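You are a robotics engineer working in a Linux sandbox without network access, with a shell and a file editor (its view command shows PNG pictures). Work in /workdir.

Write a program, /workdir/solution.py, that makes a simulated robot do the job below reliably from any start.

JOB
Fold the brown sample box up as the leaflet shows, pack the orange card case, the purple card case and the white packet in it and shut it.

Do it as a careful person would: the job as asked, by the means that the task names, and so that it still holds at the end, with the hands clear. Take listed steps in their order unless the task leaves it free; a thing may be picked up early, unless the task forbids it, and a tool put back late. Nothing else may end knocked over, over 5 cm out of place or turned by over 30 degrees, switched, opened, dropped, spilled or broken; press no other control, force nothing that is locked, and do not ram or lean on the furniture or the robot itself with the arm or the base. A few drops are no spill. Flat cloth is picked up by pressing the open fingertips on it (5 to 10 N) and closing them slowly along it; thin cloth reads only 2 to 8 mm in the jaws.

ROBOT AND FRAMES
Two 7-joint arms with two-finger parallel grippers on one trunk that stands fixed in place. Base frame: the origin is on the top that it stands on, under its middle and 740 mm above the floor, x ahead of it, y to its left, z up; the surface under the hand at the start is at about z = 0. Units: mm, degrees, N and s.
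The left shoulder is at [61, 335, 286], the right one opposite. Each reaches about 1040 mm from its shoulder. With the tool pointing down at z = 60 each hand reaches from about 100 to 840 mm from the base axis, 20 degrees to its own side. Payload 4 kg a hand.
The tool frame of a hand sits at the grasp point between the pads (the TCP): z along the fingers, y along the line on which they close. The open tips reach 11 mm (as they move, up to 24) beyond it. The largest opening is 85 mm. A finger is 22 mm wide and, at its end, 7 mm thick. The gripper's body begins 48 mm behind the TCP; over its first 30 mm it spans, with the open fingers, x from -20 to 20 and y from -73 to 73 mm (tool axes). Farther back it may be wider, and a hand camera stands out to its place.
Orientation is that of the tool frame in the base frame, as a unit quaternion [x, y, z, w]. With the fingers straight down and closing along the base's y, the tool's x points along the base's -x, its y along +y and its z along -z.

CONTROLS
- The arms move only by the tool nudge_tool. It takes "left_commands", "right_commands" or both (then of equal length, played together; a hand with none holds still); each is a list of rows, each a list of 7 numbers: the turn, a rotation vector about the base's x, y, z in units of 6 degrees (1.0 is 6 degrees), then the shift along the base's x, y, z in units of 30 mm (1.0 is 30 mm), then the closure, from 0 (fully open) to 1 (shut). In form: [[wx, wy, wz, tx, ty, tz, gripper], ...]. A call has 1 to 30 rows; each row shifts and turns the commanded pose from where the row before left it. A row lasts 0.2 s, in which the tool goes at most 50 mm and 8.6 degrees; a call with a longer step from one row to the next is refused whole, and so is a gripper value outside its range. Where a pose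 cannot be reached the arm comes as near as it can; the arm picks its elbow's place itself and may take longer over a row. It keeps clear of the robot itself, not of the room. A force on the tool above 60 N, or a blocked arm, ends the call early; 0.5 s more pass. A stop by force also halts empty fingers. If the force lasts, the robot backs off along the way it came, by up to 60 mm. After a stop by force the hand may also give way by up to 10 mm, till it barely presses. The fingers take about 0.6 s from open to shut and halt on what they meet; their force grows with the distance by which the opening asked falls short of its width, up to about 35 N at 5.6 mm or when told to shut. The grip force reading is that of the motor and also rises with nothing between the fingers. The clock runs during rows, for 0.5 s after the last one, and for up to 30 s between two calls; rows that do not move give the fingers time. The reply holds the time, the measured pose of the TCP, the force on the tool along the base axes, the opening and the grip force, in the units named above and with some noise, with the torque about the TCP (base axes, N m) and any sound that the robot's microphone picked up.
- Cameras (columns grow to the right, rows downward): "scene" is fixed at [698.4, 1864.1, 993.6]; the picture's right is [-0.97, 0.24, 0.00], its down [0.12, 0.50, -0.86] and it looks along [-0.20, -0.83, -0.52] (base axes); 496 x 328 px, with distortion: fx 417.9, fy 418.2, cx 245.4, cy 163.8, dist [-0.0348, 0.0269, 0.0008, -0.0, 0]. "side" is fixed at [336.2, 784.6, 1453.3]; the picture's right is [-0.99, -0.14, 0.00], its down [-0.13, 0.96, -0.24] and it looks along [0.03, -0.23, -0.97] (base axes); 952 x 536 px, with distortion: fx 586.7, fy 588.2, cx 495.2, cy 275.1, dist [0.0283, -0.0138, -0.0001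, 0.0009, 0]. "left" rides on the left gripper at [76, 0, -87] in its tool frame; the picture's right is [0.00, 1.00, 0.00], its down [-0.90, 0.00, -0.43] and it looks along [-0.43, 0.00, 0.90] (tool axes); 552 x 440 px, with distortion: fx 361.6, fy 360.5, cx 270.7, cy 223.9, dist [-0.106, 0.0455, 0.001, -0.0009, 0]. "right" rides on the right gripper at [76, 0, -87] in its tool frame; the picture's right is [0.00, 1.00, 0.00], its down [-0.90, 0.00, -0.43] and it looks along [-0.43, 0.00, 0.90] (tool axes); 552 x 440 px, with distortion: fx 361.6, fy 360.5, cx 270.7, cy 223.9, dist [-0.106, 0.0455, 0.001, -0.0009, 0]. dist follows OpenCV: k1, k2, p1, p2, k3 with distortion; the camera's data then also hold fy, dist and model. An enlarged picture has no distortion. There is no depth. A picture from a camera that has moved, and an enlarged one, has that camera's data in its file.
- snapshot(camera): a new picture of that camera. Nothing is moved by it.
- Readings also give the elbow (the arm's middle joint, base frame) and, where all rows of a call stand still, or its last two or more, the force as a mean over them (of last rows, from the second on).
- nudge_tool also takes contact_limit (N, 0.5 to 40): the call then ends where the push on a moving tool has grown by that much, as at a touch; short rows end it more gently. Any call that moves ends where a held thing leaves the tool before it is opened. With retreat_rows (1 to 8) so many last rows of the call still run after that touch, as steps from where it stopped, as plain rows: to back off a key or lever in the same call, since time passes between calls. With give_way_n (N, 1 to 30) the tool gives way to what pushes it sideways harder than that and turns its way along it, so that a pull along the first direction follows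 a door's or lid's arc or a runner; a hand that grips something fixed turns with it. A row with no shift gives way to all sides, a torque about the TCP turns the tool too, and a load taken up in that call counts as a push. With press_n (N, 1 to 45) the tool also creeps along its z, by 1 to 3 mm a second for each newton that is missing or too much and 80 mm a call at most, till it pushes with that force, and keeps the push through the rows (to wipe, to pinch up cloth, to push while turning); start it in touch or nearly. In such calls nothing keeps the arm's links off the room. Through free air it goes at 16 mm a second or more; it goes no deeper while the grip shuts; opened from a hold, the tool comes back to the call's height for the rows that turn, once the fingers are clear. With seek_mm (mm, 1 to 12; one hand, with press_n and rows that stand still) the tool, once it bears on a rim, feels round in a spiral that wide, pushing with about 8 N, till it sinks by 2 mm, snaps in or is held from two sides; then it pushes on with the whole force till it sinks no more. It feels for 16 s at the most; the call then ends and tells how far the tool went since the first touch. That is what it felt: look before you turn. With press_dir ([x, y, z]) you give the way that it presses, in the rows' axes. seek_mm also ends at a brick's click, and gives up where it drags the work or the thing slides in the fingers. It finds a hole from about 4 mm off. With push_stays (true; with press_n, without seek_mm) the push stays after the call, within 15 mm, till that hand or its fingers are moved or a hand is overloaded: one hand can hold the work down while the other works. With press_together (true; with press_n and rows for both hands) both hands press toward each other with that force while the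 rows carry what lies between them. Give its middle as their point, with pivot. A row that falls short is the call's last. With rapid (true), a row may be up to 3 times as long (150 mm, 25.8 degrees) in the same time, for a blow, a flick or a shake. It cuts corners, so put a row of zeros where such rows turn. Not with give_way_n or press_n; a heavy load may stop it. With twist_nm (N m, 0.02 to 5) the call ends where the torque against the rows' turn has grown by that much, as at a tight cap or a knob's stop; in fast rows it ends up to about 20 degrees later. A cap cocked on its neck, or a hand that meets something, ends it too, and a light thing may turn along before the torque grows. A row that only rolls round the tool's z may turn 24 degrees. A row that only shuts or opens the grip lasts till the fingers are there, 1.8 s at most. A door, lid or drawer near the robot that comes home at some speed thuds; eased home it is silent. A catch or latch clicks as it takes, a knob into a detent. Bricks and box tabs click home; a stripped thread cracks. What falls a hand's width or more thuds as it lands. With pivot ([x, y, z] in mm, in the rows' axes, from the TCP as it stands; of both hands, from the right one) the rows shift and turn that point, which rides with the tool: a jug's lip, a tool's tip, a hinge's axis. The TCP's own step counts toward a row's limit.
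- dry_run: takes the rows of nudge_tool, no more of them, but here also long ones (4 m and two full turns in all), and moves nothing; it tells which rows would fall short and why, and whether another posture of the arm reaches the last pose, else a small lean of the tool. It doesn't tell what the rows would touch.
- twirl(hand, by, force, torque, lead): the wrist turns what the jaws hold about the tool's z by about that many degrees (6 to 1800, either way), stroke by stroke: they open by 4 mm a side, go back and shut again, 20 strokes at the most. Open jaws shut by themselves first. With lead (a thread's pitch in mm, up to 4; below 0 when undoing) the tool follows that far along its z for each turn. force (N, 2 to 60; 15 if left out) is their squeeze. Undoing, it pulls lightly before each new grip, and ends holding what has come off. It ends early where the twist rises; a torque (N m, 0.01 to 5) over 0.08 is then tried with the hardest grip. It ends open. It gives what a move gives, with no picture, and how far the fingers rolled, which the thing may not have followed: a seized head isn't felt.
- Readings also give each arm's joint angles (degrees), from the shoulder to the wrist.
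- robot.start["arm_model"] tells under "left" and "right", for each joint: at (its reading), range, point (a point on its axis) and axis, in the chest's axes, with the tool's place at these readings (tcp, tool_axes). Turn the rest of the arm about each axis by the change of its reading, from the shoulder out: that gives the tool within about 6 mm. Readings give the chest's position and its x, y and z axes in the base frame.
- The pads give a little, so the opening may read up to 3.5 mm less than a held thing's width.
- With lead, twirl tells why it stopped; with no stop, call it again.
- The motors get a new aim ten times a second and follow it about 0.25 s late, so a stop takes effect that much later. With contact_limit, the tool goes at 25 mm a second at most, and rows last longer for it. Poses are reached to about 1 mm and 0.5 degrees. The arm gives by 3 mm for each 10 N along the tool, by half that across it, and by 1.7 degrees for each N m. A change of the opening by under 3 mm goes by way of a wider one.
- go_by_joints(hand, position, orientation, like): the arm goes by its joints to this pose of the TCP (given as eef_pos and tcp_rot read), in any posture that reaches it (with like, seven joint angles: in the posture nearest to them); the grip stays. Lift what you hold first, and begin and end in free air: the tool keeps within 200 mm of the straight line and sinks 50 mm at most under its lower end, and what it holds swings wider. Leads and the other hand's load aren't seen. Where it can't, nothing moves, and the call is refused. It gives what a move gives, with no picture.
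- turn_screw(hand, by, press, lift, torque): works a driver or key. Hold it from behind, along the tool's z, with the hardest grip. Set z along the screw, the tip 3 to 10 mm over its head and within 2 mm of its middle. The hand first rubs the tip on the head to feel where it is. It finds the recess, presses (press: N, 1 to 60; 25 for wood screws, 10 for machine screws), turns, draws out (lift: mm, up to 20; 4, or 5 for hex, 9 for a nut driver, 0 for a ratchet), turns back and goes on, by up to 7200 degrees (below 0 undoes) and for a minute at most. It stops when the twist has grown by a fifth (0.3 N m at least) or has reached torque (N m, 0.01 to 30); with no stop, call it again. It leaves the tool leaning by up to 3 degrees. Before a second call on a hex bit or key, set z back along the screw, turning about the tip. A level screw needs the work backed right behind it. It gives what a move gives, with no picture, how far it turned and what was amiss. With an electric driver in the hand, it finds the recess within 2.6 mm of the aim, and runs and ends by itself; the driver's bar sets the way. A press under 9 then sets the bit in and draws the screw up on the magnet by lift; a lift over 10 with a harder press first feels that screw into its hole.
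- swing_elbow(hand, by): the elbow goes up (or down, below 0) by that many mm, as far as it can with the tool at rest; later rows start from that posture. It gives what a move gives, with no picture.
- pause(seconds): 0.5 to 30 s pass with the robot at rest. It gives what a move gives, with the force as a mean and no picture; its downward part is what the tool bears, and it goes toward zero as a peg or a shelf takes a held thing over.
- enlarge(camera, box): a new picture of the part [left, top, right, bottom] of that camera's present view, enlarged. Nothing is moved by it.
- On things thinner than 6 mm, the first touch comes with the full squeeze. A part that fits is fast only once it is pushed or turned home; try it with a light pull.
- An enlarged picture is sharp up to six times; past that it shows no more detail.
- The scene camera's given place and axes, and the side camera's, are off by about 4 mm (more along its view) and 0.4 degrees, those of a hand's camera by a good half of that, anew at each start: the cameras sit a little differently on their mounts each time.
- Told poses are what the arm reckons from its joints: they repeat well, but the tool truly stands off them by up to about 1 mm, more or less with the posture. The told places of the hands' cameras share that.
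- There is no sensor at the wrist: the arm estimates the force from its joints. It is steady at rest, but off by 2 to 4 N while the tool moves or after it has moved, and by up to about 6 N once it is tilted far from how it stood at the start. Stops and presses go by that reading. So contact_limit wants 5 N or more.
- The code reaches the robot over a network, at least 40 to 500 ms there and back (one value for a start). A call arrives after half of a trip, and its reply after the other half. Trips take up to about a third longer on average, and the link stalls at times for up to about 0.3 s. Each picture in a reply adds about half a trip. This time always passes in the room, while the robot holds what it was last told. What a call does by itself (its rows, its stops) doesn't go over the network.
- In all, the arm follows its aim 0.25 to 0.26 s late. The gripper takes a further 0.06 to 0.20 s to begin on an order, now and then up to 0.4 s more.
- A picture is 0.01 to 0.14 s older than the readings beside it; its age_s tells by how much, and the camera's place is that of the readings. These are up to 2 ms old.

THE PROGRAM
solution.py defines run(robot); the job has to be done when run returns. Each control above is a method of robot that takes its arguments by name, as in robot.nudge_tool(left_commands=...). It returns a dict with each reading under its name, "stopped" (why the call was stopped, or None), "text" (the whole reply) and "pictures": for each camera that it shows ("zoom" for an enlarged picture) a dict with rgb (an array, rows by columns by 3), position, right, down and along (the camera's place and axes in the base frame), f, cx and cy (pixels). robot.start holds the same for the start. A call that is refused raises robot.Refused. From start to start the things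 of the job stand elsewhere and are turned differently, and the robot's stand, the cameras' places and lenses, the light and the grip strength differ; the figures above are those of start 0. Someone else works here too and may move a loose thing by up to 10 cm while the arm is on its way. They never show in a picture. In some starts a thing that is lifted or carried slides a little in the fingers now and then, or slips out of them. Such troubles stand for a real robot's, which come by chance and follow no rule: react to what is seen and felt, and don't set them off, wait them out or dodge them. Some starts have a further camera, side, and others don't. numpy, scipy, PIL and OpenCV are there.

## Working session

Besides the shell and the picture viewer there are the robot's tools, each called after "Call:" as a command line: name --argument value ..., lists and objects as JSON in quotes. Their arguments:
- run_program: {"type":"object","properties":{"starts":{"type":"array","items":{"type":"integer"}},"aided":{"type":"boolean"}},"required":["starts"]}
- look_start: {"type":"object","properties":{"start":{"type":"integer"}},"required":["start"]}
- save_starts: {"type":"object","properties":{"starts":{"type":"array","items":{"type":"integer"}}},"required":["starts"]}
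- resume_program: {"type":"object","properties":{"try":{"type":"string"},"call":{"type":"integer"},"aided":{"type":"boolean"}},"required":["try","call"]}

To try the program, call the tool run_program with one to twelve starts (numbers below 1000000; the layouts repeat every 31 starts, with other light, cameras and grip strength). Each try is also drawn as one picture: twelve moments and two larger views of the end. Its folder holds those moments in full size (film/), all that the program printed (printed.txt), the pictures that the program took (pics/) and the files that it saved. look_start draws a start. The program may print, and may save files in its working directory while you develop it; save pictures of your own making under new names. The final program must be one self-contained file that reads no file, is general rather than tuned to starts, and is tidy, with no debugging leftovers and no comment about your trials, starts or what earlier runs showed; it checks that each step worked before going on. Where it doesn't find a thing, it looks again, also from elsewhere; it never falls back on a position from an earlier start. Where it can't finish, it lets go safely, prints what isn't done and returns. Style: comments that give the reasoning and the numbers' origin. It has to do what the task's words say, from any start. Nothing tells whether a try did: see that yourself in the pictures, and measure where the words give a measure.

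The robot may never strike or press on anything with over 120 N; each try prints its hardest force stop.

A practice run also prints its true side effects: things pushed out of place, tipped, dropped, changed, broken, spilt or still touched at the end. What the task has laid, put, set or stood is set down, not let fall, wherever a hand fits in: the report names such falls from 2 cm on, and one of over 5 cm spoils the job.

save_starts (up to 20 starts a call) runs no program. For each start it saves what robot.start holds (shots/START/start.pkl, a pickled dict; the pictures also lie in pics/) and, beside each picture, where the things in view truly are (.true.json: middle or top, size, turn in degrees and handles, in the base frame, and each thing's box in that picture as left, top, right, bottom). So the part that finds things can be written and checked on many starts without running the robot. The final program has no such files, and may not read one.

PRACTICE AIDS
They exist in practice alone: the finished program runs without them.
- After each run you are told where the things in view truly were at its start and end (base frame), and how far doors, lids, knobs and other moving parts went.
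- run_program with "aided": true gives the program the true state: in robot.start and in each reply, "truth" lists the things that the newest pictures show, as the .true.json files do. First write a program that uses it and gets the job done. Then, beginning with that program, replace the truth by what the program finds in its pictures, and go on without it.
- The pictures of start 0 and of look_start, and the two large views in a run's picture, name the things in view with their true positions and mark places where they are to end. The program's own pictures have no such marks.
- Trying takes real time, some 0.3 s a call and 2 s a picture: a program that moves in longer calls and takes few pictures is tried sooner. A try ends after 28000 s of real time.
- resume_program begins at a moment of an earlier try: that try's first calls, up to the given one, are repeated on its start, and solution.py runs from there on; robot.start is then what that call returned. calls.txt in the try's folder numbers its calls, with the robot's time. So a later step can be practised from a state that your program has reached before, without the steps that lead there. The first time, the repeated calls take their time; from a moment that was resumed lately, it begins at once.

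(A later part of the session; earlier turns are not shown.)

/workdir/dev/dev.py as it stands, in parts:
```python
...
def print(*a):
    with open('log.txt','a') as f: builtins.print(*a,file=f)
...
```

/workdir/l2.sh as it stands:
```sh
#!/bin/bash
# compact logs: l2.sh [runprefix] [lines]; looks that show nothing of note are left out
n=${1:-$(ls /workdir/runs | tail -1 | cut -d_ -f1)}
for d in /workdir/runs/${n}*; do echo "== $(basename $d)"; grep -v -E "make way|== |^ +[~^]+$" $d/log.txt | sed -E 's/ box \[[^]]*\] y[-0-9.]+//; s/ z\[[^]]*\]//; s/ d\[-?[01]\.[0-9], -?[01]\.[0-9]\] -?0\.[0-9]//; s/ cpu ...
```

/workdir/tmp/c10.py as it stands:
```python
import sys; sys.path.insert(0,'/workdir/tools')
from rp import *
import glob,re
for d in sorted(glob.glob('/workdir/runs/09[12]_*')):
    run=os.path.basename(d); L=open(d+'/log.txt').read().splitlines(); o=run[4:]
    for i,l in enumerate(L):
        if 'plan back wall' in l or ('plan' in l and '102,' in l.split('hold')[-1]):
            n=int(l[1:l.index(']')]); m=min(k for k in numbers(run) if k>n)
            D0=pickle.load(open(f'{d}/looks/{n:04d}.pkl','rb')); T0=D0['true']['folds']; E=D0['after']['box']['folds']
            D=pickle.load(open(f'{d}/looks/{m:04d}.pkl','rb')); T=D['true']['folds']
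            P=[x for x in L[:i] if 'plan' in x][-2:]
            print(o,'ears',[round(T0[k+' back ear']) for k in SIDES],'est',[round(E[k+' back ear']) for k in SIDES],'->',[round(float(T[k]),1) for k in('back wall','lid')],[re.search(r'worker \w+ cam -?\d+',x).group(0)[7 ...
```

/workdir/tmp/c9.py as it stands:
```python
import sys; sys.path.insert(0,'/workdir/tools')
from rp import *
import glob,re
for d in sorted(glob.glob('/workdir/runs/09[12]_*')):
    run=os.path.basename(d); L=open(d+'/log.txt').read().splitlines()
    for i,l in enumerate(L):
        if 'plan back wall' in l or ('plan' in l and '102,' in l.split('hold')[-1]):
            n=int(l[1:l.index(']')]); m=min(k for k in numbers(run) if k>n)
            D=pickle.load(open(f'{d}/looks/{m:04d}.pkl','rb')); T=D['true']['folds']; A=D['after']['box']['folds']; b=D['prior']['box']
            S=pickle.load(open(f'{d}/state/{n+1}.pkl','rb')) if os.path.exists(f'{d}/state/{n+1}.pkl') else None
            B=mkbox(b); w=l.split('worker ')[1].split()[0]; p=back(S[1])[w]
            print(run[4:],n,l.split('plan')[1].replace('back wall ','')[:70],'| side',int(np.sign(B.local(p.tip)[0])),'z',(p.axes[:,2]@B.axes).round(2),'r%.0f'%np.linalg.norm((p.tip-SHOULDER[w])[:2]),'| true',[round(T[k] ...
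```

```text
truly, at the start (base frame, mm): brown sample box middle [267.0, 384.0, 2.0], turned -139.0 degrees; orange card case middle [437.0, 593.0, 9.0], turned -5.0 degrees; brown sample box inside top [268.0, 382.0, 3.0], turned -139.0 degrees; purple card case middle [682.0, 416.0, 9.0], turned 92.0 degrees; white packet middle [540.0, 437.0, 10.0], turned 100.0 degrees; leaflet middle [518.0, 50.0, 133.0], turned -133.0 degrees; brown sample box left side middle [375.0, 479.0, 2.0], turned to 0.0 degrees (shut 90.0, open 0.0); brown sample box left front ear middle [311.0, 551.0, 2.0], turned to -0.0 degrees (shut 90.0, open 0.0); brown sample box right lid wing middle [289.0, 155.0, 2.0], turned to 0.0 degrees (shut 90.0, open 0.0); brown sample box lid flap middle [444.0, 183.0, 2.0], turned to 0.0 degrees (shut 90.0, open 0.0); brown sample box left back ear middle [436.0, 409.0, 2.0], turned to 0.0 degrees (shut 90.0, open 0.0); brown sample box lid middle [388.0, 246.0, 2.0], turned to -0.0 degrees (shut 90.0, open 0.0); brown sample box right back ear middle [220.0, 218.0, 2.0], turned to 0.0 degrees (shut 90.0, open 0.0); brown sample box left lid wing middle [490.0, 333.0, 2.0], turned to 0.0 degrees (shut 90.0, open 0.0); brown sample box back wall middle [329.0, 313.0, 2.0], turned to -0.0 degrees (shut 90.0, open 0.0); brown sample box front wall middle [204.0, 454.0, 2.0], turned to -0.0 degrees (shut 90.0, open 0.0)
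truly, at the end (base frame, mm): brown sample box middle [338.0, 345.0, 2.0], turned 143.0 degrees; orange card case middle [387.0, 305.0, 12.0], turned 143.0 degrees; brown sample box inside top [337.0, 344.0, 3.0], turned 143.0 degrees; purple card case middle [287.0, 382.0, 12.0], turned -37.0 degrees; white packet middle [335.0, 340.0, 13.0], turned 143.0 degrees; brown sample box wall top middle [379.0, 400.0, 47.0], turned to 87.1 degrees (shut 90.0, open 0.0); brown sample box lid flap middle [374.0, 394.0, 28.0], turned to 85.1 degrees (shut 90.0, open 0.0); brown sample box inner wall middle [377.0, 398.0, 25.0], turned to 93.5 degrees (shut 90.0, open 0.0); brown sample box lid middle [334.0, 340.0, 46.0], turned to 92.9 degrees (shut 90.0, open 0.0); brown sample box front wall middle [381.0, 403.0, 24.0], turned to 89.4 degrees (shut 90.0, open 0.0); brown sample box back wall middle [294.0, 287.0, 24.0], turned to 87.1 degrees (shut 90.0, open 0.0); brown sample box left front ear middle [453.0, 344.0, 24.0], turned to 89.6 degrees (shut 90.0, open 0.0); brown sample box right front ear middle [305.0, 456.0, 24.0], turned to 89.6 degrees (shut 90.0, open 0.0); brown sample box left back ear middle [373.0, 233.0, 24.0], turned to 89.4 degrees (shut 90.0, open 0.0); brown sample box right back ear middle [220.0, 349.0, 24.0], turned to 89.4 degrees (shut 90.0, open 0.0); brown sample box left lid wing middle [429.0, 271.0, 30.0], turned to 87.7 degrees (shut 90.0, open 0.0)
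truly, parts that move: brown sample box left side turns from 90 (shut) to 0 (open) degrees: 0 at the start, 0 to 146.7 on the way, 90 at the end; brown sample box left front ear turns from 90 (shut) to 0 (open) degrees: -0 at the start, -34.1 to 143.7 on the way, 89.6 at the end; brown sample box right lid wing turns from 90 (shut) to 0 (open) degrees: 0 at the start, 0 to 88.1 on the way, 88 at the end; brown sample box lid flap turns from 90 (shut) to 0 (open) degrees: 0 at the start, 0 to 99.6 on the way, 85.1 at the end; brown sample box left back ear turns from 90 (shut) to 0 (open) degrees: 0 at the start, -34.1 to 142.8 on the way, 89.4 at the end; brown sample box lid turns from 90 (shut) to 0 (open) degrees: -0 at the start, -0.1 to 92.9 on the way, 92.9 at the end; brown sample box right back ear turns from 90 (shut) to 0 (open) degrees: 0 at the start, -31.2 to 142.6 on the way, 89.4 at the end; brown sample box left lid wing turns from 90 (shut) to 0 (open) degrees: 0 at the start, 0 to 87.7 on the way, 87.7 at the end

start 126: the program ran to its end; ended at 627 s after 457 calls; force stops 0; side effects: none; picture: runs/099_start126/film.png
truly, at the start (base frame, mm): brown sample box middle [281.0, 407.0, 2.0], turned -165.0 degrees; orange card case middle [512.0, 578.0, 9.0], turned -66.0 degrees; brown sample box inside top [281.0, 405.0, 3.0], turned -165.0 degrees; purple card case middle [733.0, 329.0, 9.0], turned -19.0 degrees; white packet middle [643.0, 465.0, 10.0], turned -26.0 degrees; leaflet middle [395.0, -54.0, 133.0], turned -139.0 degrees; brown sample box left front ear middle [395.0, 537.0, 2.0], turned to -0.0 degrees (shut 90.0, open 0.0); brown sample box lid flap middle [349.0, 147.0, 2.0], turned to 0.0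 degrees (shut 90.0, open 0.0); brown sample box left side middle [420.0, 443.0, 2.0], turned to 0.0 degrees (shut 90.0, open 0.0); brown sample box left back ear middle [444.0, 352.0, 2.0], turned to 0.0 degrees (shut 90.0, open 0.0); brown sample box lid middle [327.0, 229.0, 2.0], turned to -0.0 degrees (shut 90.0, open 0.0); brown sample box front wall middle [257.0, 498.0, 2.0], turned to -0.0 degrees (shut 90.0, open 0.0); brown sample box right lid wing middle [198.0, 192.0, 2.0], turned to 0.0 degrees (shut 90.0, open 0.0); brown sample box wall top middle [250.0, 523.0, 2.0], turned to -0.0 degrees (shut 90.0, open 0.0); brown sample box inner wall middle [244.0, 547.0, 2.0], turned to -0.0 degrees (shut 90.0, open 0.0); brown sample box left lid wing middle [458.0, 261.0, 2.0], turned to 0.0 degrees (shut 90.0, open 0.0)
truly, at the end (base frame, mm): brown sample box middle [336.0, 337.0, 2.0], turned -55.0 degrees; orange card case middle [302.0, 390.0, 12.0], turned -55.0 degrees; brown sample box inside top [337.0, 338.0, 3.0], turned -55.0 degrees; purple card case middle [374.0, 287.0, 12.0], turned 125.0 degrees; white packet middle [340.0, 342.0, 13.0], turned 125.0 degrees; brown sample box wall top middle [279.0, 298.0, 47.0], turned to 87.3 degrees (shut 90.0, open 0.0); brown sample box lid flap middle [286.0, 303.0, 28.0], turned to 86.7 degrees (shut 90.0, open 0.0); brown sample box inner wall middle [283.0, 300.0, 25.0], turned to 91.8 degrees (shut 90.0, open 0.0); brown sample box lid middle [341.0, 341.0, 47.0], turned to 92.8 degrees (shut 90.0, open 0.0); brown sample box front wall middle [277.0, 296.0, 24.0], turned to 89.3 degrees (shut 90.0, open 0.0); brown sample box back wall middle [395.0, 379.0, 24.0], turned to 87.1 degrees (shut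 90.0, open 0.0); brown sample box right front ear middle [333.0, 222.0, 24.0], turned to 89.6 degrees (shut 90.0, open 0.0); brown sample box left front ear middle [226.0, 374.0, 24.0], turned to 89.6 degrees (shut 90.0, open 0.0); brown sample box left back ear middle [336.0, 455.0, 24.0], turned to 89.4 degrees (shut 90.0, open 0.0); brown sample box right back ear middle [447.0, 298.0, 24.0], turned to 89.4 degrees (shut 90.0, open 0.0); brown sample box right lid wing middle [407.0, 243.0, 30.0], turned to 87.7 degrees (shut 90.0, open 0.0)
truly, parts that move: brown sample box left front ear turns from 90 (shut) to 0 (open) degrees: -0 at the start, -30.6 to 136.8 on the way, 89.6 at the end; brown sample box lid flap turns from 90 (shut) to 0 (open) degrees: 0 at the start, 0 to 98.6 on the way, 86.7 at the end; brown sample box left side turns from 90 (shut) to 0 (open) degrees: 0 at the start, 0 to 108.2 on the way, 89.7 at the end; brown sample box left back ear turns from 90 (shut) to 0 (open) degrees: 0 at the start, -30.7 to 142.3 on the way, 89.4 at the end; brown sample box lid turns from 90 (shut) to 0 (open) degrees: -0 at the start, -0.1 to 92.8 on the way, 92.8 at the end; brown sample box front wall turns from 90 (shut) to 0 (open) degrees: -0 at the start, -1 to 90.6 on the way, 89.3 at the end; brown sample box right lid wing turns from 90 (shut) to 0 (open) degrees: 0 at the start, 0 to 88.1 on the way, 87.7 at the end; brown sample box wall top turns from 90 (shut) to 0 (open) degrees: -0 at the start, -0 to 87.8 on the way, 87.3 at the end

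start 130: the program ran to its end; ended at 625 s after 458 calls; force stops 0; side effects: none; picture: runs/099_start130/film.png
truly, at the start (base frame, mm): brown sample box middle [264.0, 451.0, 2.0], turned -153.0 degrees; orange card case middle [592.0, 567.0, 9.0], turned 63.0 degrees; brown sample box inside top [264.0, 450.0, 3.0], turned -153.0 degrees; purple card case middle [768.0, 249.0, 9.0], turned 47.0 degrees; white packet middle [628.0, 430.0, 10.0], turned -18.0 degrees; leaflet middle [433.0, -26.0, 133.0], turned -135.0 degrees; brown sample box left side middle [392.0, 518.0, 2.0], turned to 0.0 degrees (shut 90.0, open 0.0); brown sample box left back ear middle [435.0, 435.0, 2.0], turned to 0.0 degrees (shut 90.0, open 0.0); brown sample box lid flap middle [387.0, 214.0, 2.0], turned to 0.0 degrees (shut 90.0, open 0.0); brown sample box left front ear middle [347.0, 604.0, 2.0], turned to -0.0 degrees (shut 90.0, open 0.0); brown sample box back wall middle [307.0, 368.0, 2.0], turned to -0.0 degrees (shut 90.0, open 0.0); brown sample box left lid wing middle [468.0, 348.0, 2.0], turned to 0.0 degrees (shut 90.0, open 0.0); brown sample box front wall middle [220.0, 535.0, 2.0], turned to -0.0 degrees (shut 90.0, open 0.0); brown sample box wall top middle [208.0, 558.0, 2.0], turned to -0.0 degrees (shut 90.0, open 0.0); brown sample box right lid wing middle [231.0, 224.0, 2.0], turned to 0.0 degrees (shut 90.0, open 0.0); brown sample box lid middle [348.0, 289.0, 2.0], turned to -0.0 degrees (shut 90.0, open 0.0)
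truly, at the end (base frame, mm): brown sample box middle [338.0, 346.0, 2.0], turned 143.0 degrees; orange card case middle [387.0, 305.0, 12.0], turned -37.0 degrees; brown sample box inside top [337.0, 344.0, 3.0], turned 143.0 degrees; purple card case middle [287.0, 382.0, 12.0], turned -37.0 degrees; brown sample box wall top middle [379.0, 401.0, 47.0], turned to 87.7 degrees (shut 90.0, open 0.0); brown sample box lid flap middle [374.0, 394.0, 28.0], turned to 85.3 degrees (shut 90.0, open 0.0); brown sample box inner wall middle [377.0, 398.0, 25.0], turned to 92.5 degrees (shut 90.0, open 0.0); brown sample box lid middle [334.0, 340.0, 46.0], turned to 93.1 degrees (shut 90.0, open 0.0); brown sample box front wall middle [381.0, 403.0, 24.0], turned to 89.4 degrees (shut 90.0, open 0.0); brown sample box back wall middle [295.0, 287.0, 24.0], turned to 87.2 degrees (shut 90.0, open 0.0); brown sample box right front ear middle [304.0, 456.0, 24.0], turned to 89.6 degrees (shut 90.0, open 0.0); brown sample box left front ear middle [453.0, 345.0, 24.0], turned to 89.6 degrees (shut 90.0, open 0.0); brown sample box left back ear middle [374.0, 233.0, 24.0], turned to 89.4 degrees (shut 90.0, open 0.0); brown sample box right lid wing middle [241.0, 412.0, 29.0], turned to 87.6 degrees (shut 90.0, open 0.0); brown sample box left lid wing middle [430.0, 272.0, 29.0], turned to 87.7 degrees (shut 90.0, open 0.0); brown sample box right side middle [240.0, 418.0, 24.0], turned to 89.9 degrees (shut 90.0, open 0.0)
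truly, parts that move: brown sample box left side turns from 90 (shut) to 0 (open) degrees: 0 at the start, 0 to 130.7 on the way, 90 at the end; brown sample box left back ear turns from 90 (shut) to 0 (open) degrees: 0 at the start, -34.8 to 171.5 on the way, 89.4 at the end; brown sample box lid flap turns from 90 (shut) to 0 (open) degrees: 0 at the start, 0 to 101.3 on the way, 85.3 at the end; brown sample box left front ear turns from 90 (shut) to 0 (open) degrees: -0 at the start, -34.7 to 143.3 on the way, 89.6 at the end; brown sample box back wall turns from 90 (shut) to 0 (open) degrees: -0 at the start, -0.7 to 90.6 on the way, 87.2 at the end; brown sample box left lid wing turns from 90 (shut) to 0 (open) degrees: 0 at the start, 0 to 88.3 on the way, 87.7 at the end; brown sample box front wall turns from 90 (shut) to 0 (open) degrees: -0 at the start, -0 to 90.6 on the way, 89.4 at the end; brown sample box wall top turns from 90 (shut) to 0 (open) degrees: -0 at the start, -0 to 87.7 on the way, 87.7 at the end

start 131: the program ran to its end; ended at 1030 s after 572 calls; force stops 0; side effects: none; picture: runs/099_start131/film.png
truly, at the start (base frame, mm): brown sample box middle [259.0, -411.0, 2.0], turned -54.0 degrees; orange card case middle [107.0, -51.0, 9.0], turned -44.0 degrees; brown sample box inside top [261.0, -410.0, 3.0], turned -54.0 degrees; purple card case middle [166.0, -138.0, 9.0], turned -13.0 degrees; white packet middle [299.0, 54.0, 10.0], turned -118.0 degrees; brown sample box right back ear middle [420.0, -472.0, 2.0], turned to 0.0 degrees (shut 90.0, open 0.0); brown sample box left lid wing middle [331.0, -193.0, 2.0], turned to 0.0 degrees (shut 90.0, open 0.0); brown sample box right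 side middle [344.0, -528.0, 2.0], turned to 0.0 degrees (shut 90.0, open 0.0); brown sample box right lid wing middle [489.0, -410.0, 2.0], turned to 0.0 degrees (shut 90.0, open 0.0); brown sample box right front ear middle [266.0, -584.0, 2.0], turned to -0.0 degrees (shut 90.0, open 0.0); brown sample box left back ear middle [250.0, -239.0, 2.0], turned to 0.0 degrees (shut 90.0, open 0.0); brown sample box lid flap middle [476.0, -253.0, 2.0], turned to 0.0 degrees (shut 90.0, open 0.0); brown sample box back wall middle [336.0, -356.0, 2.0], turned to -0.0 degrees (shut 90.0, open 0.0); brown sample box lid middle [408.0, -303.0, 2.0], turned to -0.0 degrees (shut 90.0, open 0.0); brown sample box front wall middle [183.0, -466.0, 2.0], turned to -0.0 degrees (shut 90.0, open 0.0); brown sample box wall top middle [162.0, -481.0, 2.0], turned to -0.0 degrees (shut 90.0, open 0.0)
truly, at the end (base frame, mm): brown sample box middle [355.0, -169.0, 2.0], turned 76.0 degrees; orange card case middle [369.0, -107.0, 12.0], turned -104.0 degrees; brown sample box inside top [353.0, -169.0, 3.0], turned 76.0 degrees; purple card case middle [338.0, -229.0, 12.0], turned 76.0 degrees; white packet middle [349.0, -169.0, 13.0], turned -104.0 degrees; brown sample box wall top middle [421.0, -186.0, 47.0], turned to 87.3 degrees (shut 90.0, open 0.0); brown sample box lid flap middle [413.0, -184.0, 28.0], turned to 86.2 degrees (shut 90.0, open 0.0); brown sample box inner wall middle [418.0, -185.0, 25.0], turned to 92.2 degrees (shut 90.0, open 0.0); brown sample box front wall middle [424.0, -187.0, 24.0], turned to 89.4 degrees (shut 90.0, open 0.0); brown sample box lid middle [348.0, -168.0, 47.0], turned to 92.8 degrees (shut 90.0, open 0.0); brown sample box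 back wall middle [284.0, -152.0, 24.0], turned to 87.1 degrees (shut 90.0, open 0.0); brown sample box left front ear middle [398.0, -276.0, 24.0], turned to 89.6 degrees (shut 90.0, open 0.0); brown sample box right front ear middle [444.0, -96.0, 24.0], turned to 89.6 degrees (shut 90.0, open 0.0); brown sample box right back ear middle [312.0, -59.0, 24.0], turned to 89.3 degrees (shut 90.0, open 0.0); brown sample box left back ear middle [265.0, -246.0, 24.0], turned to 89.4 degrees (shut 90.0, open 0.0); brown sample box left lid wing middle [322.0, -283.0, 30.0], turned to 87.6 degrees (shut 90.0, open 0.0)
truly, parts that move: brown sample box right back ear turns from 90 (shut) to 0 (open) degrees: 0 at the start, -34.1 to 139.9 on the way, 89.3 at the end; brown sample box left lid wing turns from 90 (shut) to 0 (open) degrees: 0 at the start, 0 to 88.2 on the way, 87.6 at the end; brown sample box right side turns from 90 (shut) to 0 (open) degrees: 0 at the start, 0 to 147.8 on the way, 89.5 at the end; brown sample box right lid wing turns from 90 (shut) to 0 (open) degrees: 0 at the start, 0 to 88.2 on the way, 87.5 at the end; brown sample box right front ear turns from 90 (shut) to 0 (open) degrees: -0 at the start, -34 to 142.9 on the way, 89.6 at the end; brown sample box left back ear turns from 90 (shut) to 0 (open) degrees: 0 at the start, -36.8 to 171.1 on the way, 89.4 at the end; brown sample box lid flap turns from 90 (shut) to 0 (open) degrees: 0 at the start, 0 to 95.7 on the way, 86.2 at the end; brown sample box back wall turns from 90 (shut) to 0 (open) degrees: -0 at the start, -0.7 to 90.5 on the way, 87.1 at the end
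```

```bash
cd /workdir; cat runs/099_*/printed.txt; ./l2.sh 099_start124 200 9000; for s in 141 123; do grep -n -B3 -A4 -E "BACK OFF|stopped" runs/099_start$s/log.txt | cut -c1-230; done; python3 - <<'E'
import re,glob
for d in sorted(glob.glob('/workdir/runs/099_*')):
    L=open(d+'/log.txt').read(); P=re.findall(r'plan (.*?) -?\d+ worker',L); import collections
    print(d[-3:],{k:v for k,v in collections.Counter(P).items() if v>1}, 'afresh' in L, L.count('-- carry'), L.count('-- slide'), L.splitlines()[-1])
E
```

```text
== 099_start124
[0] d[246.0, 447.1] -114.7 ANYWHERE ora>[462, 702] pur>[648, 401] whi>[600, 246];[6] d[-0.6, -2.1] 0.1 ;[14] -- carry purple by left s35 from [646, 403, 0] to [690, 365, 0] y146; carried err 1.9 -0.6 z0.1 tilt0;[27] -- slide to [285, 449] y245 by left at [-80, 0, 6];[40] d[4.0, -13.7] -2.4 ;[62] plan right side 9 right cam 172 hold [-55, 0, 5] cpu 4;[69] RS=85 RFE=-28 RBE=-35 f[-8, -1, 25];[69] -- slide to [342, 356] y34 by left at [122, 0, 16];[85] RFE=-20;[91] RFE=-18;[97] plan left side 21 right cam -8 hold [55, 25, 9] cpu 27;[104] LS=85 LFE=-35 LBE=-35 f[7, 2, 25];[124] plan left front ear 31 right cam 45 hold [60, 160, 6];[130] LS=80 LFE=80 f[1, 0, 27];[142] plan right front ear 20 left cam -45 hold [-70, -25, 3];[148] RS=80 RFE=81 f[-3, 0, 27];[160] plan front wall 12 left cam -5 hold [-70, 15, 6]; TEXT 162 stopped in row 16 (left hand): the force on the tool passed its limit at 69 N (the readings are from after the stop); the commanded pose is now the measured one;[162] BACK OFF left stopped in row 16 (left hand): the force on the tool passed its limit at 69 N (the readings are from after the stop); the commanded pose is now the measured one at [27, -55, 91] f[-3, 0, 8];[168] d[-1.5, 18.3] 5.7 FW=42 WT=9;[179] plan front wall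 11 left cam 0 hold [-70, 15, 6]; TEXT 180 stopped in row 23 (left hand): the force on the tool passed its limit at 71 N (the readings are from after the stop); the commanded pose is now the measured one;[180] BACK OFF left stopped in row 23 (left hand): the force on the tool passed its limit at 71 N (the readings are from after the stop); the commanded pose is now the measured one at [27, -54, 83] f[0, 0, 0];[186] d[-3.6, 24.5] 9.5 FW=44;[186] -- slide to [331, 293] y23 by right at [-122, -30, 16];[199] LS=84;[211] plan inner wall 12 right cam 90 hold [0, 185, 6] cpu 7;[218] FW=37 WT=7 IW=-4 f[0, -10, 40];[225] plan inner wall 15 right cam 90 hold [0, 185, 6];[240] WT=4 f[0, -9, 39];[240] plan inner wall 14 right cam 90 hold [0, 185, 6];[255] plan inner wall 14 right cam 90 hold [0, 185, 6];[269] plan inner wall 13 right cam 90 hold [0, 185, 6];Starting afresh, since the inner wall would not fold.;[279] RETIRE left;[280] RETIRE right;[281] RETIRE left;[282] RETIRE right;[298] plan inner wall 12 right cam 90 hold [0, 185, 6];[305] LBE=-32 f[0, -8, 38];[311] plan inner wall 13 right cam 90 hold [0, 185, 6];[324] plan inner wall 13 right cam 90 hold [0, 185, 6];[337] plan inner wall 12 right cam 90 hold [0, 185, 6];[350] plan inner wall 12 right cam 90 hold [0, 185, 6];Not done: folding the box, packing it, shutting it. Reason: the inner wall would not fold;cpu 85.295177351;

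39-[164] look t=229 d[0.0, -0.2] 0.0 box [420.0, -24.2] y-177.4  cpu 0
40-[169] look t=232 d[0.0, -0.0] -0.0 box [420.0, -24.2] y-177.4  f[2, -11, 36] cpu 0
41-[169]    plan inner wall 31 worker left cam 90 hold [0, 185, 6] z[0.17, -0.17, -0.97] cpu 1
42:   TEXT 171 stopped in row 18 (right hand): the force on the tool passed its limit at 60 N (the readings are from after the stop); the commanded pose is now the measured one
43:[171]    BACK OFF left stopped in row 18 (right hand): the force on the tool passed its limit at 60 N (the readings are from after the stop); the commanded pose is now the measured one at [0, -54, 4] f[0, 1, -1]
44-[177] look t=248 d[-0.1, -2.3] -0.1 box [420.0, -21.8] y-177.5 FW=90 WT=79 IW=3 LS=89 LFE=84 RS=90 RFE=86 cpu 5
45-[177] == step 5
46-[184] look t=257 d[-0.1, -0.0] -0.0 box [420.1, -21.8] y-177.5 RFE=83 cpu 0
47-[189] look t=261 d[0.1, 0.1] -0.0 box [420.0, -21.9] y-177.5  !RFE82/90 f[0, -11, 35] cpu 0
58-[210] look t=291 d[0.1, -0.0] 0.0 box [397.4, -112.8] y87.5  f[0, -13, 39] cpu 0
59-[210]    plan inner wall 23 worker left cam -90 hold [0, 140, 6] z[-0.33, -0.33, -0.88] cpu 1
60-   TEXT 212 the right forearm leant on something, up to 24 N
61:   TEXT 212 stopped in row 19 (right hand): the force on the tool passed its limit at 60 N (the readings are from after the stop); the commanded pose is now the measured one
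62:[212]    BACK OFF left stopped in row 19 (right hand): the force on the tool passed its limit at 60 N (the readings are from after the stop); the commanded pose is now the measured one at [0, -54, 8] f[0, -1, 0]
63-   TEXT 213 the right forearm leant on something, up to 4 N
64-[218] look t=307 d[0.1, -5.6] 0.1 box [403.0, -113.0] y87.6 FW=89 WT=90 IW=90 LS=89 LFE=90 RS=90 RFE=90 cpu 4
65-[218] == step 5
66-[226] look t=317 d[-0.2, -0.6] -0.1 box [403.6, -113.2] y87.5  cpu 0
119 {'inner wall': 2} False 6 2 cpu 54.245680595
121 {'right side': 2} False 5 2 cpu 64.642665051
122 {} False 4 4 cpu 65.720814474
123 {'right side': 2, 'inner wall': 2, 'lid flap': 2} False 6 2 cpu 97.402966342
124 {'front wall': 2, 'inner wall': 10} True 1 3 cpu 85.295177351
125 {'left side': 2, 'inner wall': 3} False 9 6 cpu 87.917094471
126 {'left side': 2} False 5 4 cpu 68.663439882
130 {'left side': 2} False 5 4 cpu 74.334339272
131 {'left side': 2, 'left front ear': 2} True 6 4 cpu 106.333591458
135 {'right side': 2} False 4 2 cpu 62.063728297
141 {'inner wall': 2} False 4 1 cpu 55.316279881
144 {'left side': 2} False 4 4 cpu 69.556978923
```

```bash
cd /workdir; sed -n '/plan front wall/,/plan inner wall/p' runs/099_start124/log.txt | cut -c1-250; grep -h "TEXT" runs/099_*/log.txt | grep -v click | cut -c1-150; for s in 119 125; do echo == $s; grep -A3 "plan inner wall" runs/099_start$s/log.txt | cut -c1-200; done; echo == 131; grep -B8 -A12 afresh runs/099_start131/log.txt | cut -c1-200; python3 tmp/c11.py >/dev/null; sed -i 's/09\[12\]_/099_/' tmp/c9.py tmp/c10.py tmp/c11.py; python3 tmp/c10.py; python3 tmp/c11.py
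```

```text
[160]    plan front wall 12 worker left cam -5 hold [-70, 15, 6] z[0.17, 0.17, -0.97] cpu 1
   TEXT 162 stopped in row 16 (left hand): the force on the tool passed its limit at 69 N (the readings are from after the stop); the commanded pose is now the measured one
[162]    BACK OFF left stopped in row 16 (left hand): the force on the tool passed its limit at 69 N (the readings are from after the stop); the commanded pose is now the measured one at [27, -55, 91] f[-3, 0, 8]
[168] look t=244 d[-1.5, 18.3] 5.7 box [331.4, 370.7] y39.3 FW=42 WT=9 cpu 1
[168] == step 4
[174] look t=248 d[0.0, 0.0] -0.0 box [331.4, 370.7] y39.3  cpu 0
[179] look t=251 d[0.1, 0.1] 0.0 box [331.4, 370.8] y39.3  f[-1, 6, 33] cpu 0
[179]    plan front wall 11 worker left cam 0 hold [-70, 15, 6] z[0.17, 0.17, -0.97] cpu 1
   TEXT 180 stopped in row 23 (left hand): the force on the tool passed its limit at 71 N (the readings are from after the stop); the commanded pose is now the measured one
[180]    BACK OFF left stopped in row 23 (left hand): the force on the tool passed its limit at 71 N (the readings are from after the stop); the commanded pose is now the measured one at [27, -54, 83] f[0, 0, 0]
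[186] look t=260 d[-3.6, 24.5] 9.5 box [313.1, 387.5] y48.8 FW=44 cpu 1
[186] == step 5
[186] -- slide to [331, 293] y23 by right at [-122, -30, 16]
[191] look t=270 d[-0.3, 0.1] 0.0 box [312.8, 387.3] y48.8  cpu 0
[199] look t=278 d[0.1, 0.1] 0.4 box [330.7, 293.6] y23.4 LS=84 cpu 0
[205] look t=282 d[-0.1, 0.1] -0.1 box [330.6, 293.6] y23.3  cpu 0
[211] look t=286 d[-0.1, -0.0] 0.0 box [330.5, 293.6] y23.3  f[0, -11, 40] cpu 0
[211]    plan inner wall 12 worker right cam 90 hold [0, 185, 6] z[-0.24, 0.0, -0.97] cpu 7
   TEXT 222 stopped in row 22 (right hand): the held thing left the tool; the commanded pose is now the measured one
   TEXT 305 stopped in row 2 (left hand): the force on the tool changed by as much as was asked; the commanded pose now lies on the row's line, as far
   TEXT 212 the right forearm leant on something, up to 24 N
   TEXT 212 stopped in row 19 (right hand): the force on the tool passed its limit at 60 N (the readings are from after the stop); the commanded pose 
   TEXT 213 the right forearm leant on something, up to 4 N
   TEXT 162 stopped in row 16 (left hand): the force on the tool passed its limit at 69 N (the readings are from after the stop); the commanded pose i
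   TEXT 180 stopped in row 23 (left hand): the force on the tool passed its limit at 71 N (the readings are from after the stop); the commanded pose i
   TEXT 75 right hand out of reach, approached as far as the arm can: row 10 (row 10: the arm would meet the other arm; short by 21.0 mm and 3.0 degre
   TEXT 78 right hand out of reach, approached as far as the arm can: row 1 (row 1: the arm would meet the other arm; short by 10.0 mm and 1.0 degrees
   TEXT 81 right hand out of reach, approached as far as the arm can: row 1 (row 1: the arm would meet the other arm; short by 10.0 mm and 1.0 degrees
   TEXT 84 right hand out of reach, approached as far as the arm can: row 1 (row 1: the arm would meet the other arm; short by 9.0 mm and 1.0 degrees)
   TEXT 171 stopped in row 18 (right hand): the force on the tool passed its limit at 60 N (the readings are from after the stop); the commanded pose 
== 119
[188]    plan inner wall 31 worker left cam 90 hold [0, 185, 6] z[0.17, -0.17, -0.97] cpu 1
[195] look t=252 d[-0.2, -0.5] -0.0 box [416.2, -30.2] y-178.8 WT=45 IW=59 LS=82 LFE=83 RS=84 RFE=90 !RFE90/82 f[-2, -12, 38] cpu 4
[195] == step 5
[201] look t=259 d[0.1, 0.1] 0.0 box [416.2, -30.4] y-178.8  !RFE90/82 f[-1, -12, 38] cpu 0
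[201]    plan inner wall 36 worker left cam 90 hold [0, 185, 6] z[0.17, -0.17, -0.97] cpu 1
   TEXT 204 heard: click, click
[208] look t=279 d[-0.6, 0.3] -0.2 box [416.8, -30.7] y-179.0 FW=90 WT=90 IW=90 LS=89 LFE=90 RS=90 f[1, -14, 37] cpu 0
[208] == step 6
== 125
[270]    plan inner wall 16 worker right cam 90 hold [0, 185, 6] z[-0.0, -0.24, -0.97] cpu 1
[277] look t=368 d[0.2, -0.2] 0.0 box [304.0, 294.4] y-11.3 FW=90 WT=81 LS=90 LFE=88 RS=89 !RFE81/90 f[-3, -11, 36] cpu 4
[277] == step 5
[277] -- slide to [414, 253] y42 by left at [122, 30, 16]
--
[311]    plan inner wall 26 worker right cam 90 hold [0, 185, 6] z[-0.24, 0.0, -0.97] cpu 10
[318] look t=436 d[0.5, -1.2] 0.1 box [416.2, 252.8] y41.7 WT=95 f[-1, -9, 35] cpu 2
[318] == step 5
[324] look t=441 d[0.2, -0.3] 0.1 box [416.6, 252.7] y41.8  ERR[-0.5, 1.8] 0.1 f[0, -9, 35] cpu 0
[324]    plan inner wall 26 worker right cam 90 hold [0, 185, 6] z[-0.24, 0.0, -0.97] cpu 0
   TEXT 327 heard: click, click
[331] look t=461 d[0.7, -0.3] 0.2 box [417.3, 252.9] y42.0 FW=90 WT=90 IW=90 LS=89 RS=90 RFE=90 ERR[-0.2, 1.6] 0.2 f[-1, -10, 36] cpu 0
[331] == step 6
== 131
[73] -- carry purple card case by right s6 from [166, -137, 0] to [235, 260, 0] y224 z[0.0, 0.26, -0.97]
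   TEXT 75 right hand out of reach, approached as far as the arm can: row 10 (row 10: the arm would meet the other arm; short by 21.0 mm and 3.0 degrees)
[76]    make way left
   TEXT 78 right hand out of reach, approached as far as the arm can: row 1 (row 1: the arm would meet the other arm; short by 10.0 mm and 1.0 degrees)
[79]    make way left
   TEXT 81 right hand out of reach, approached as far as the arm can: row 1 (row 1: the arm would meet the other arm; short by 10.0 mm and 1.0 degrees)
[82]    make way left
   TEXT 84 right hand out of reach, approached as far as the arm can: row 1 (row 1: the arm would meet the other arm; short by 9.0 mm and 1.0 degrees)
Starting afresh, since no clear way for the right hand.
[91]    RETIRE left
[92]    RETIRE right
[94]    RETIRE left
[95]    RETIRE right
[100] look t=183 d[0.2, -0.1] 0.0 box [288.7, -414.0] y-55.0  whi>[308, 59] cpu 0
[100] == step 0
[106] look t=206 d[0.0, -0.0] -0.0 box [288.7, -414.0] y-55.0  cpu 0
[108] -- carry white packet by right s35 from [308, 59, 0] to [655, -510, 0] y-22 z[0.0, 0.0, -1.0]
[114] look t=221 d[-0.1, 0.0] -0.0 box [288.7, -413.9] y-55.0  cpu 0
   carried d[-0.3, 2.2] -0.2 err 0.5 -0.1 z-3.1 tilt0
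[121] look t=230 d[0.0, 0.1] 0.0 box [288.8, -413.8] y-55.0  cpu 0
[121] -- slide to [319, -70] y140 by left at [-122, 0, 16]
start119 ears [86, 87] est [84, 86] -> [6.4, 0.2] ['right cam 180', 'left cam 90']
start121 ears [88, 88] est [86, 86] -> [7.8, 0.1] ['left cam 135', 'left cam -90']
start122 ears [87, 92] est [85, 90] -> [7.9, 1.0] ['right cam -90', 'right cam -135']
start123 ears [86, 86] est [83, 84] -> [7.6, 0.5] ['left cam 180', 'right cam -45']
start125 ears [86, 86] est [85, 85] -> [7.1, 1.0] ['right cam 45', 'left cam -45']
start126 ears [85, 88] est [84, 85] -> [6.6, 0.1] ['right cam 0', 'left cam 45']
start130 ears [88, 85] est [88, 84] -> [7.5, 0.3] ['right cam 45', 'left cam -45']
start131 ears [90, 86] est [89, 84] -> [5.9, 0.6] ['left cam 180', 'left cam 135']
start135 ears [88, 86] est [86, 84] -> [6.2, 0.9] ['left cam 135', 'right cam 0']
start141 ears [85, 87] est [84, 85] -> [7.5, 0.2] ['right cam 180', 'left cam 90']
start144 ears [90, 87] est [89, 85] -> [6.5, 0.3] ['right cam 45', 'left cam -45']
start119 188 left cam 90 r472 b48 [47, 26, 1, 79, 81, 78, 79] est [47, 27, 1] [-0.3  0.2] -> [47, 46, 58, 82, 84, 80, 82]
start119 201 left cam 90 r472 b48 [47, 46, 58, 82, 84, 80, 82] est [47, 46, 59] [-0.5  0.3] -> [89, 86, 93, 89, 89, 90, 90]
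start121 164 right cam -90 r445 b-122 [48, 23, 1, 76, 76, 80, 80] est [46, 29, 1] [-0.1  0.8] -> [89, 88, 91, 90, 90, 90, 90]
start122 178 right cam 90 r646 b-61 [46, 26, 1, 84, 80, 82, 82] est [47, 26, 0] [-0.2  0.9] -> [89, 87, 92, 90, 89, 90, 90]
start123 210 left cam -90 r590 b134 [47, 26, 1, 80, 81, 82, 80] est [46, 30, 1] [0.5 0.1] -> [90, 74, 105, 90, 90, 90, 90]
start123 232 left cam -90 r594 b134 [90, 74, 105, 90, 90, 90, 90] est [90, 90, 90] [0.3 0.3] -> [89, 89, 90, 89, 90, 90, 90]
start124 211 right cam 90 r647 b-50 [47, 1, 1, 85, 80, 83, 82] est [45, 7, -1] [0.  0.5] -> [38, 1, 1, 85, 81, 81, 82]
start124 225 right cam 90 r647 b-50 [38, 1, 1, 85, 80, 81, 82] est [37, 6, -4] [-0.1  0.1] -> [38, -1, 0, 85, 81, 81, 82]
start124 240 right cam 90 r647 b-50 [38, -1, 0, 85, 80, 81, 82] est [37, 4, -6] [-0. -0.] -> [38, -1, 0, 85, 81, 81, 82]
start125 270 right cam 90 r621 b-11 [47, 25, 1, 81, 81, 81, 81] est [48, 25, 0] [-0.7  0.6] -> [90, 70, 107, 90, 90, 90, 90]
start125 311 right cam 90 r670 b-77 [50, 46, 62, 85, 83, 83, 82] est [50, 89, 6] [-0.4  1.7] -> [51, 45, 64, 85, 83, 84, 82]
start125 324 right cam 90 r670 b-77 [51, 45, 64, 85, 83, 84, 82] est [51, 95, 6] [-0.5  1.8] -> [89, 86, 93, 89, 90, 90, 90]
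start126 207 right cam 90 r648 b-49 [45, 26, 1, 84, 79, 82, 80] est [45, 27, 0] [-0.3  0.6] -> [89, 88, 91, 90, 90, 90, 90]
start130 209 right cam 90 r692 b-79 [46, 27, 1, 85, 80, 83, 81] est [47, 26, 1] [0.5 1.2] -> [89, 87, 92, 90, 90, 90, 90]
start131 305 left cam -90 r485 b84 [47, 26, 1, 80, 81, 80, 81] est [45, 30, 1] [0.4 0.3] -> [89, 88, 92, 90, 90, 90, 90]
start135 165 right cam -90 r456 b-118 [48, 25, 1, 80, 79, 79, 79] est [45, 30, 1] [-0.4  0.6] -> [89, 88, 91, 90, 90, 90, 90]
start141 169 left cam 90 r470 b47 [47, 26, 1, 80, 80, 79, 82] est [48, 27, 0] [0.4 0.5] -> [90, 73, 106, 90, 90, 90, 90]
start141 189 left cam 90 r468 b47 [90, 73, 105, 89, 90, 90, 90] est [90, 80, 5] [-0.1  0.4] -> [89, 87, 92, 89, 89, 90, 90]
start144 194 right cam 90 r691 b-79 [46, 26, 1, 81, 85, 79, 83] est [46, 27, 1] [0.5 0.8] -> [89, 87, 92, 90, 90, 90, 90]
```

```bash
cd /workdir/tools; python3 rp.py 099_start124 168; cat ../runs/099_start124/calls.txt | sed -n 158,165p | cut -c1-200; ls ../runs/099_start124/looks | tr '\n' ' '
```

```text
['brown sample box', 'orange card case', 'white packet', 'purple card case'] False [{'FW': 52, 'WT': 20}, {'FW': 0, 'WT': 0}]
missing [] 0.6580219860000001
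FW=42 WT=9/1 LS=80 LFE=81 LBE=-35 RS=80 RFE=82 RBE=-35
{'T': '8/8', 'FW': '16/16', 'WT': '2/2', 'IW': '33/33', 'BW': '27/28', 'LID': '8/9', 'FL': '61/61', 'LS': '22/23', 'LFE': '1/1', 'LBE': '39/39', 'LW': '46/46', 'RS': '51/51', 'RFE': '16/21', 'RBE': '25/27', 'RW': '38/38'}
158 229.8 s snapshot
159 229.9 s snapshot
160 230.1 s enlarge
161 237.0 s nudge_tool
162 240.6 s nudge_tool
163 242.2 s nudge_tool
164 243.5 s nudge_tool
165 243.6 s enlarge
0000.pkl 0006.pkl 0012.pkl 0020.item 0020.pkl 0027.pkl 0032.pkl 0040.pkl 0057.pkl 0062.pkl 0069.pkl 0076.pkl 0085.pkl 0091.pkl 0097.pkl 0104.pkl 0119.pkl 0124.pkl 0130.pkl 0137.pkl 0142.pkl 0148.pkl 0155.pkl 0160.pkl 0168.pkl 0174.pkl 0179.pkl 0186.pkl 0191.pkl 0199.pkl 0205.pkl 0211.pkl 0218.pkl 0225.pkl 0232.pkl 0240.pkl 0247.pkl 0255.pkl 0262.pkl 0269.pkl 0276.pkl 0287.pkl 0293.pkl 0298.pkl 0305.pkl 0311.pkl 0318.pkl 0324.pkl 0331.pkl 0337.pkl 0344.pkl 0350.pkl 0357.pkl 
```

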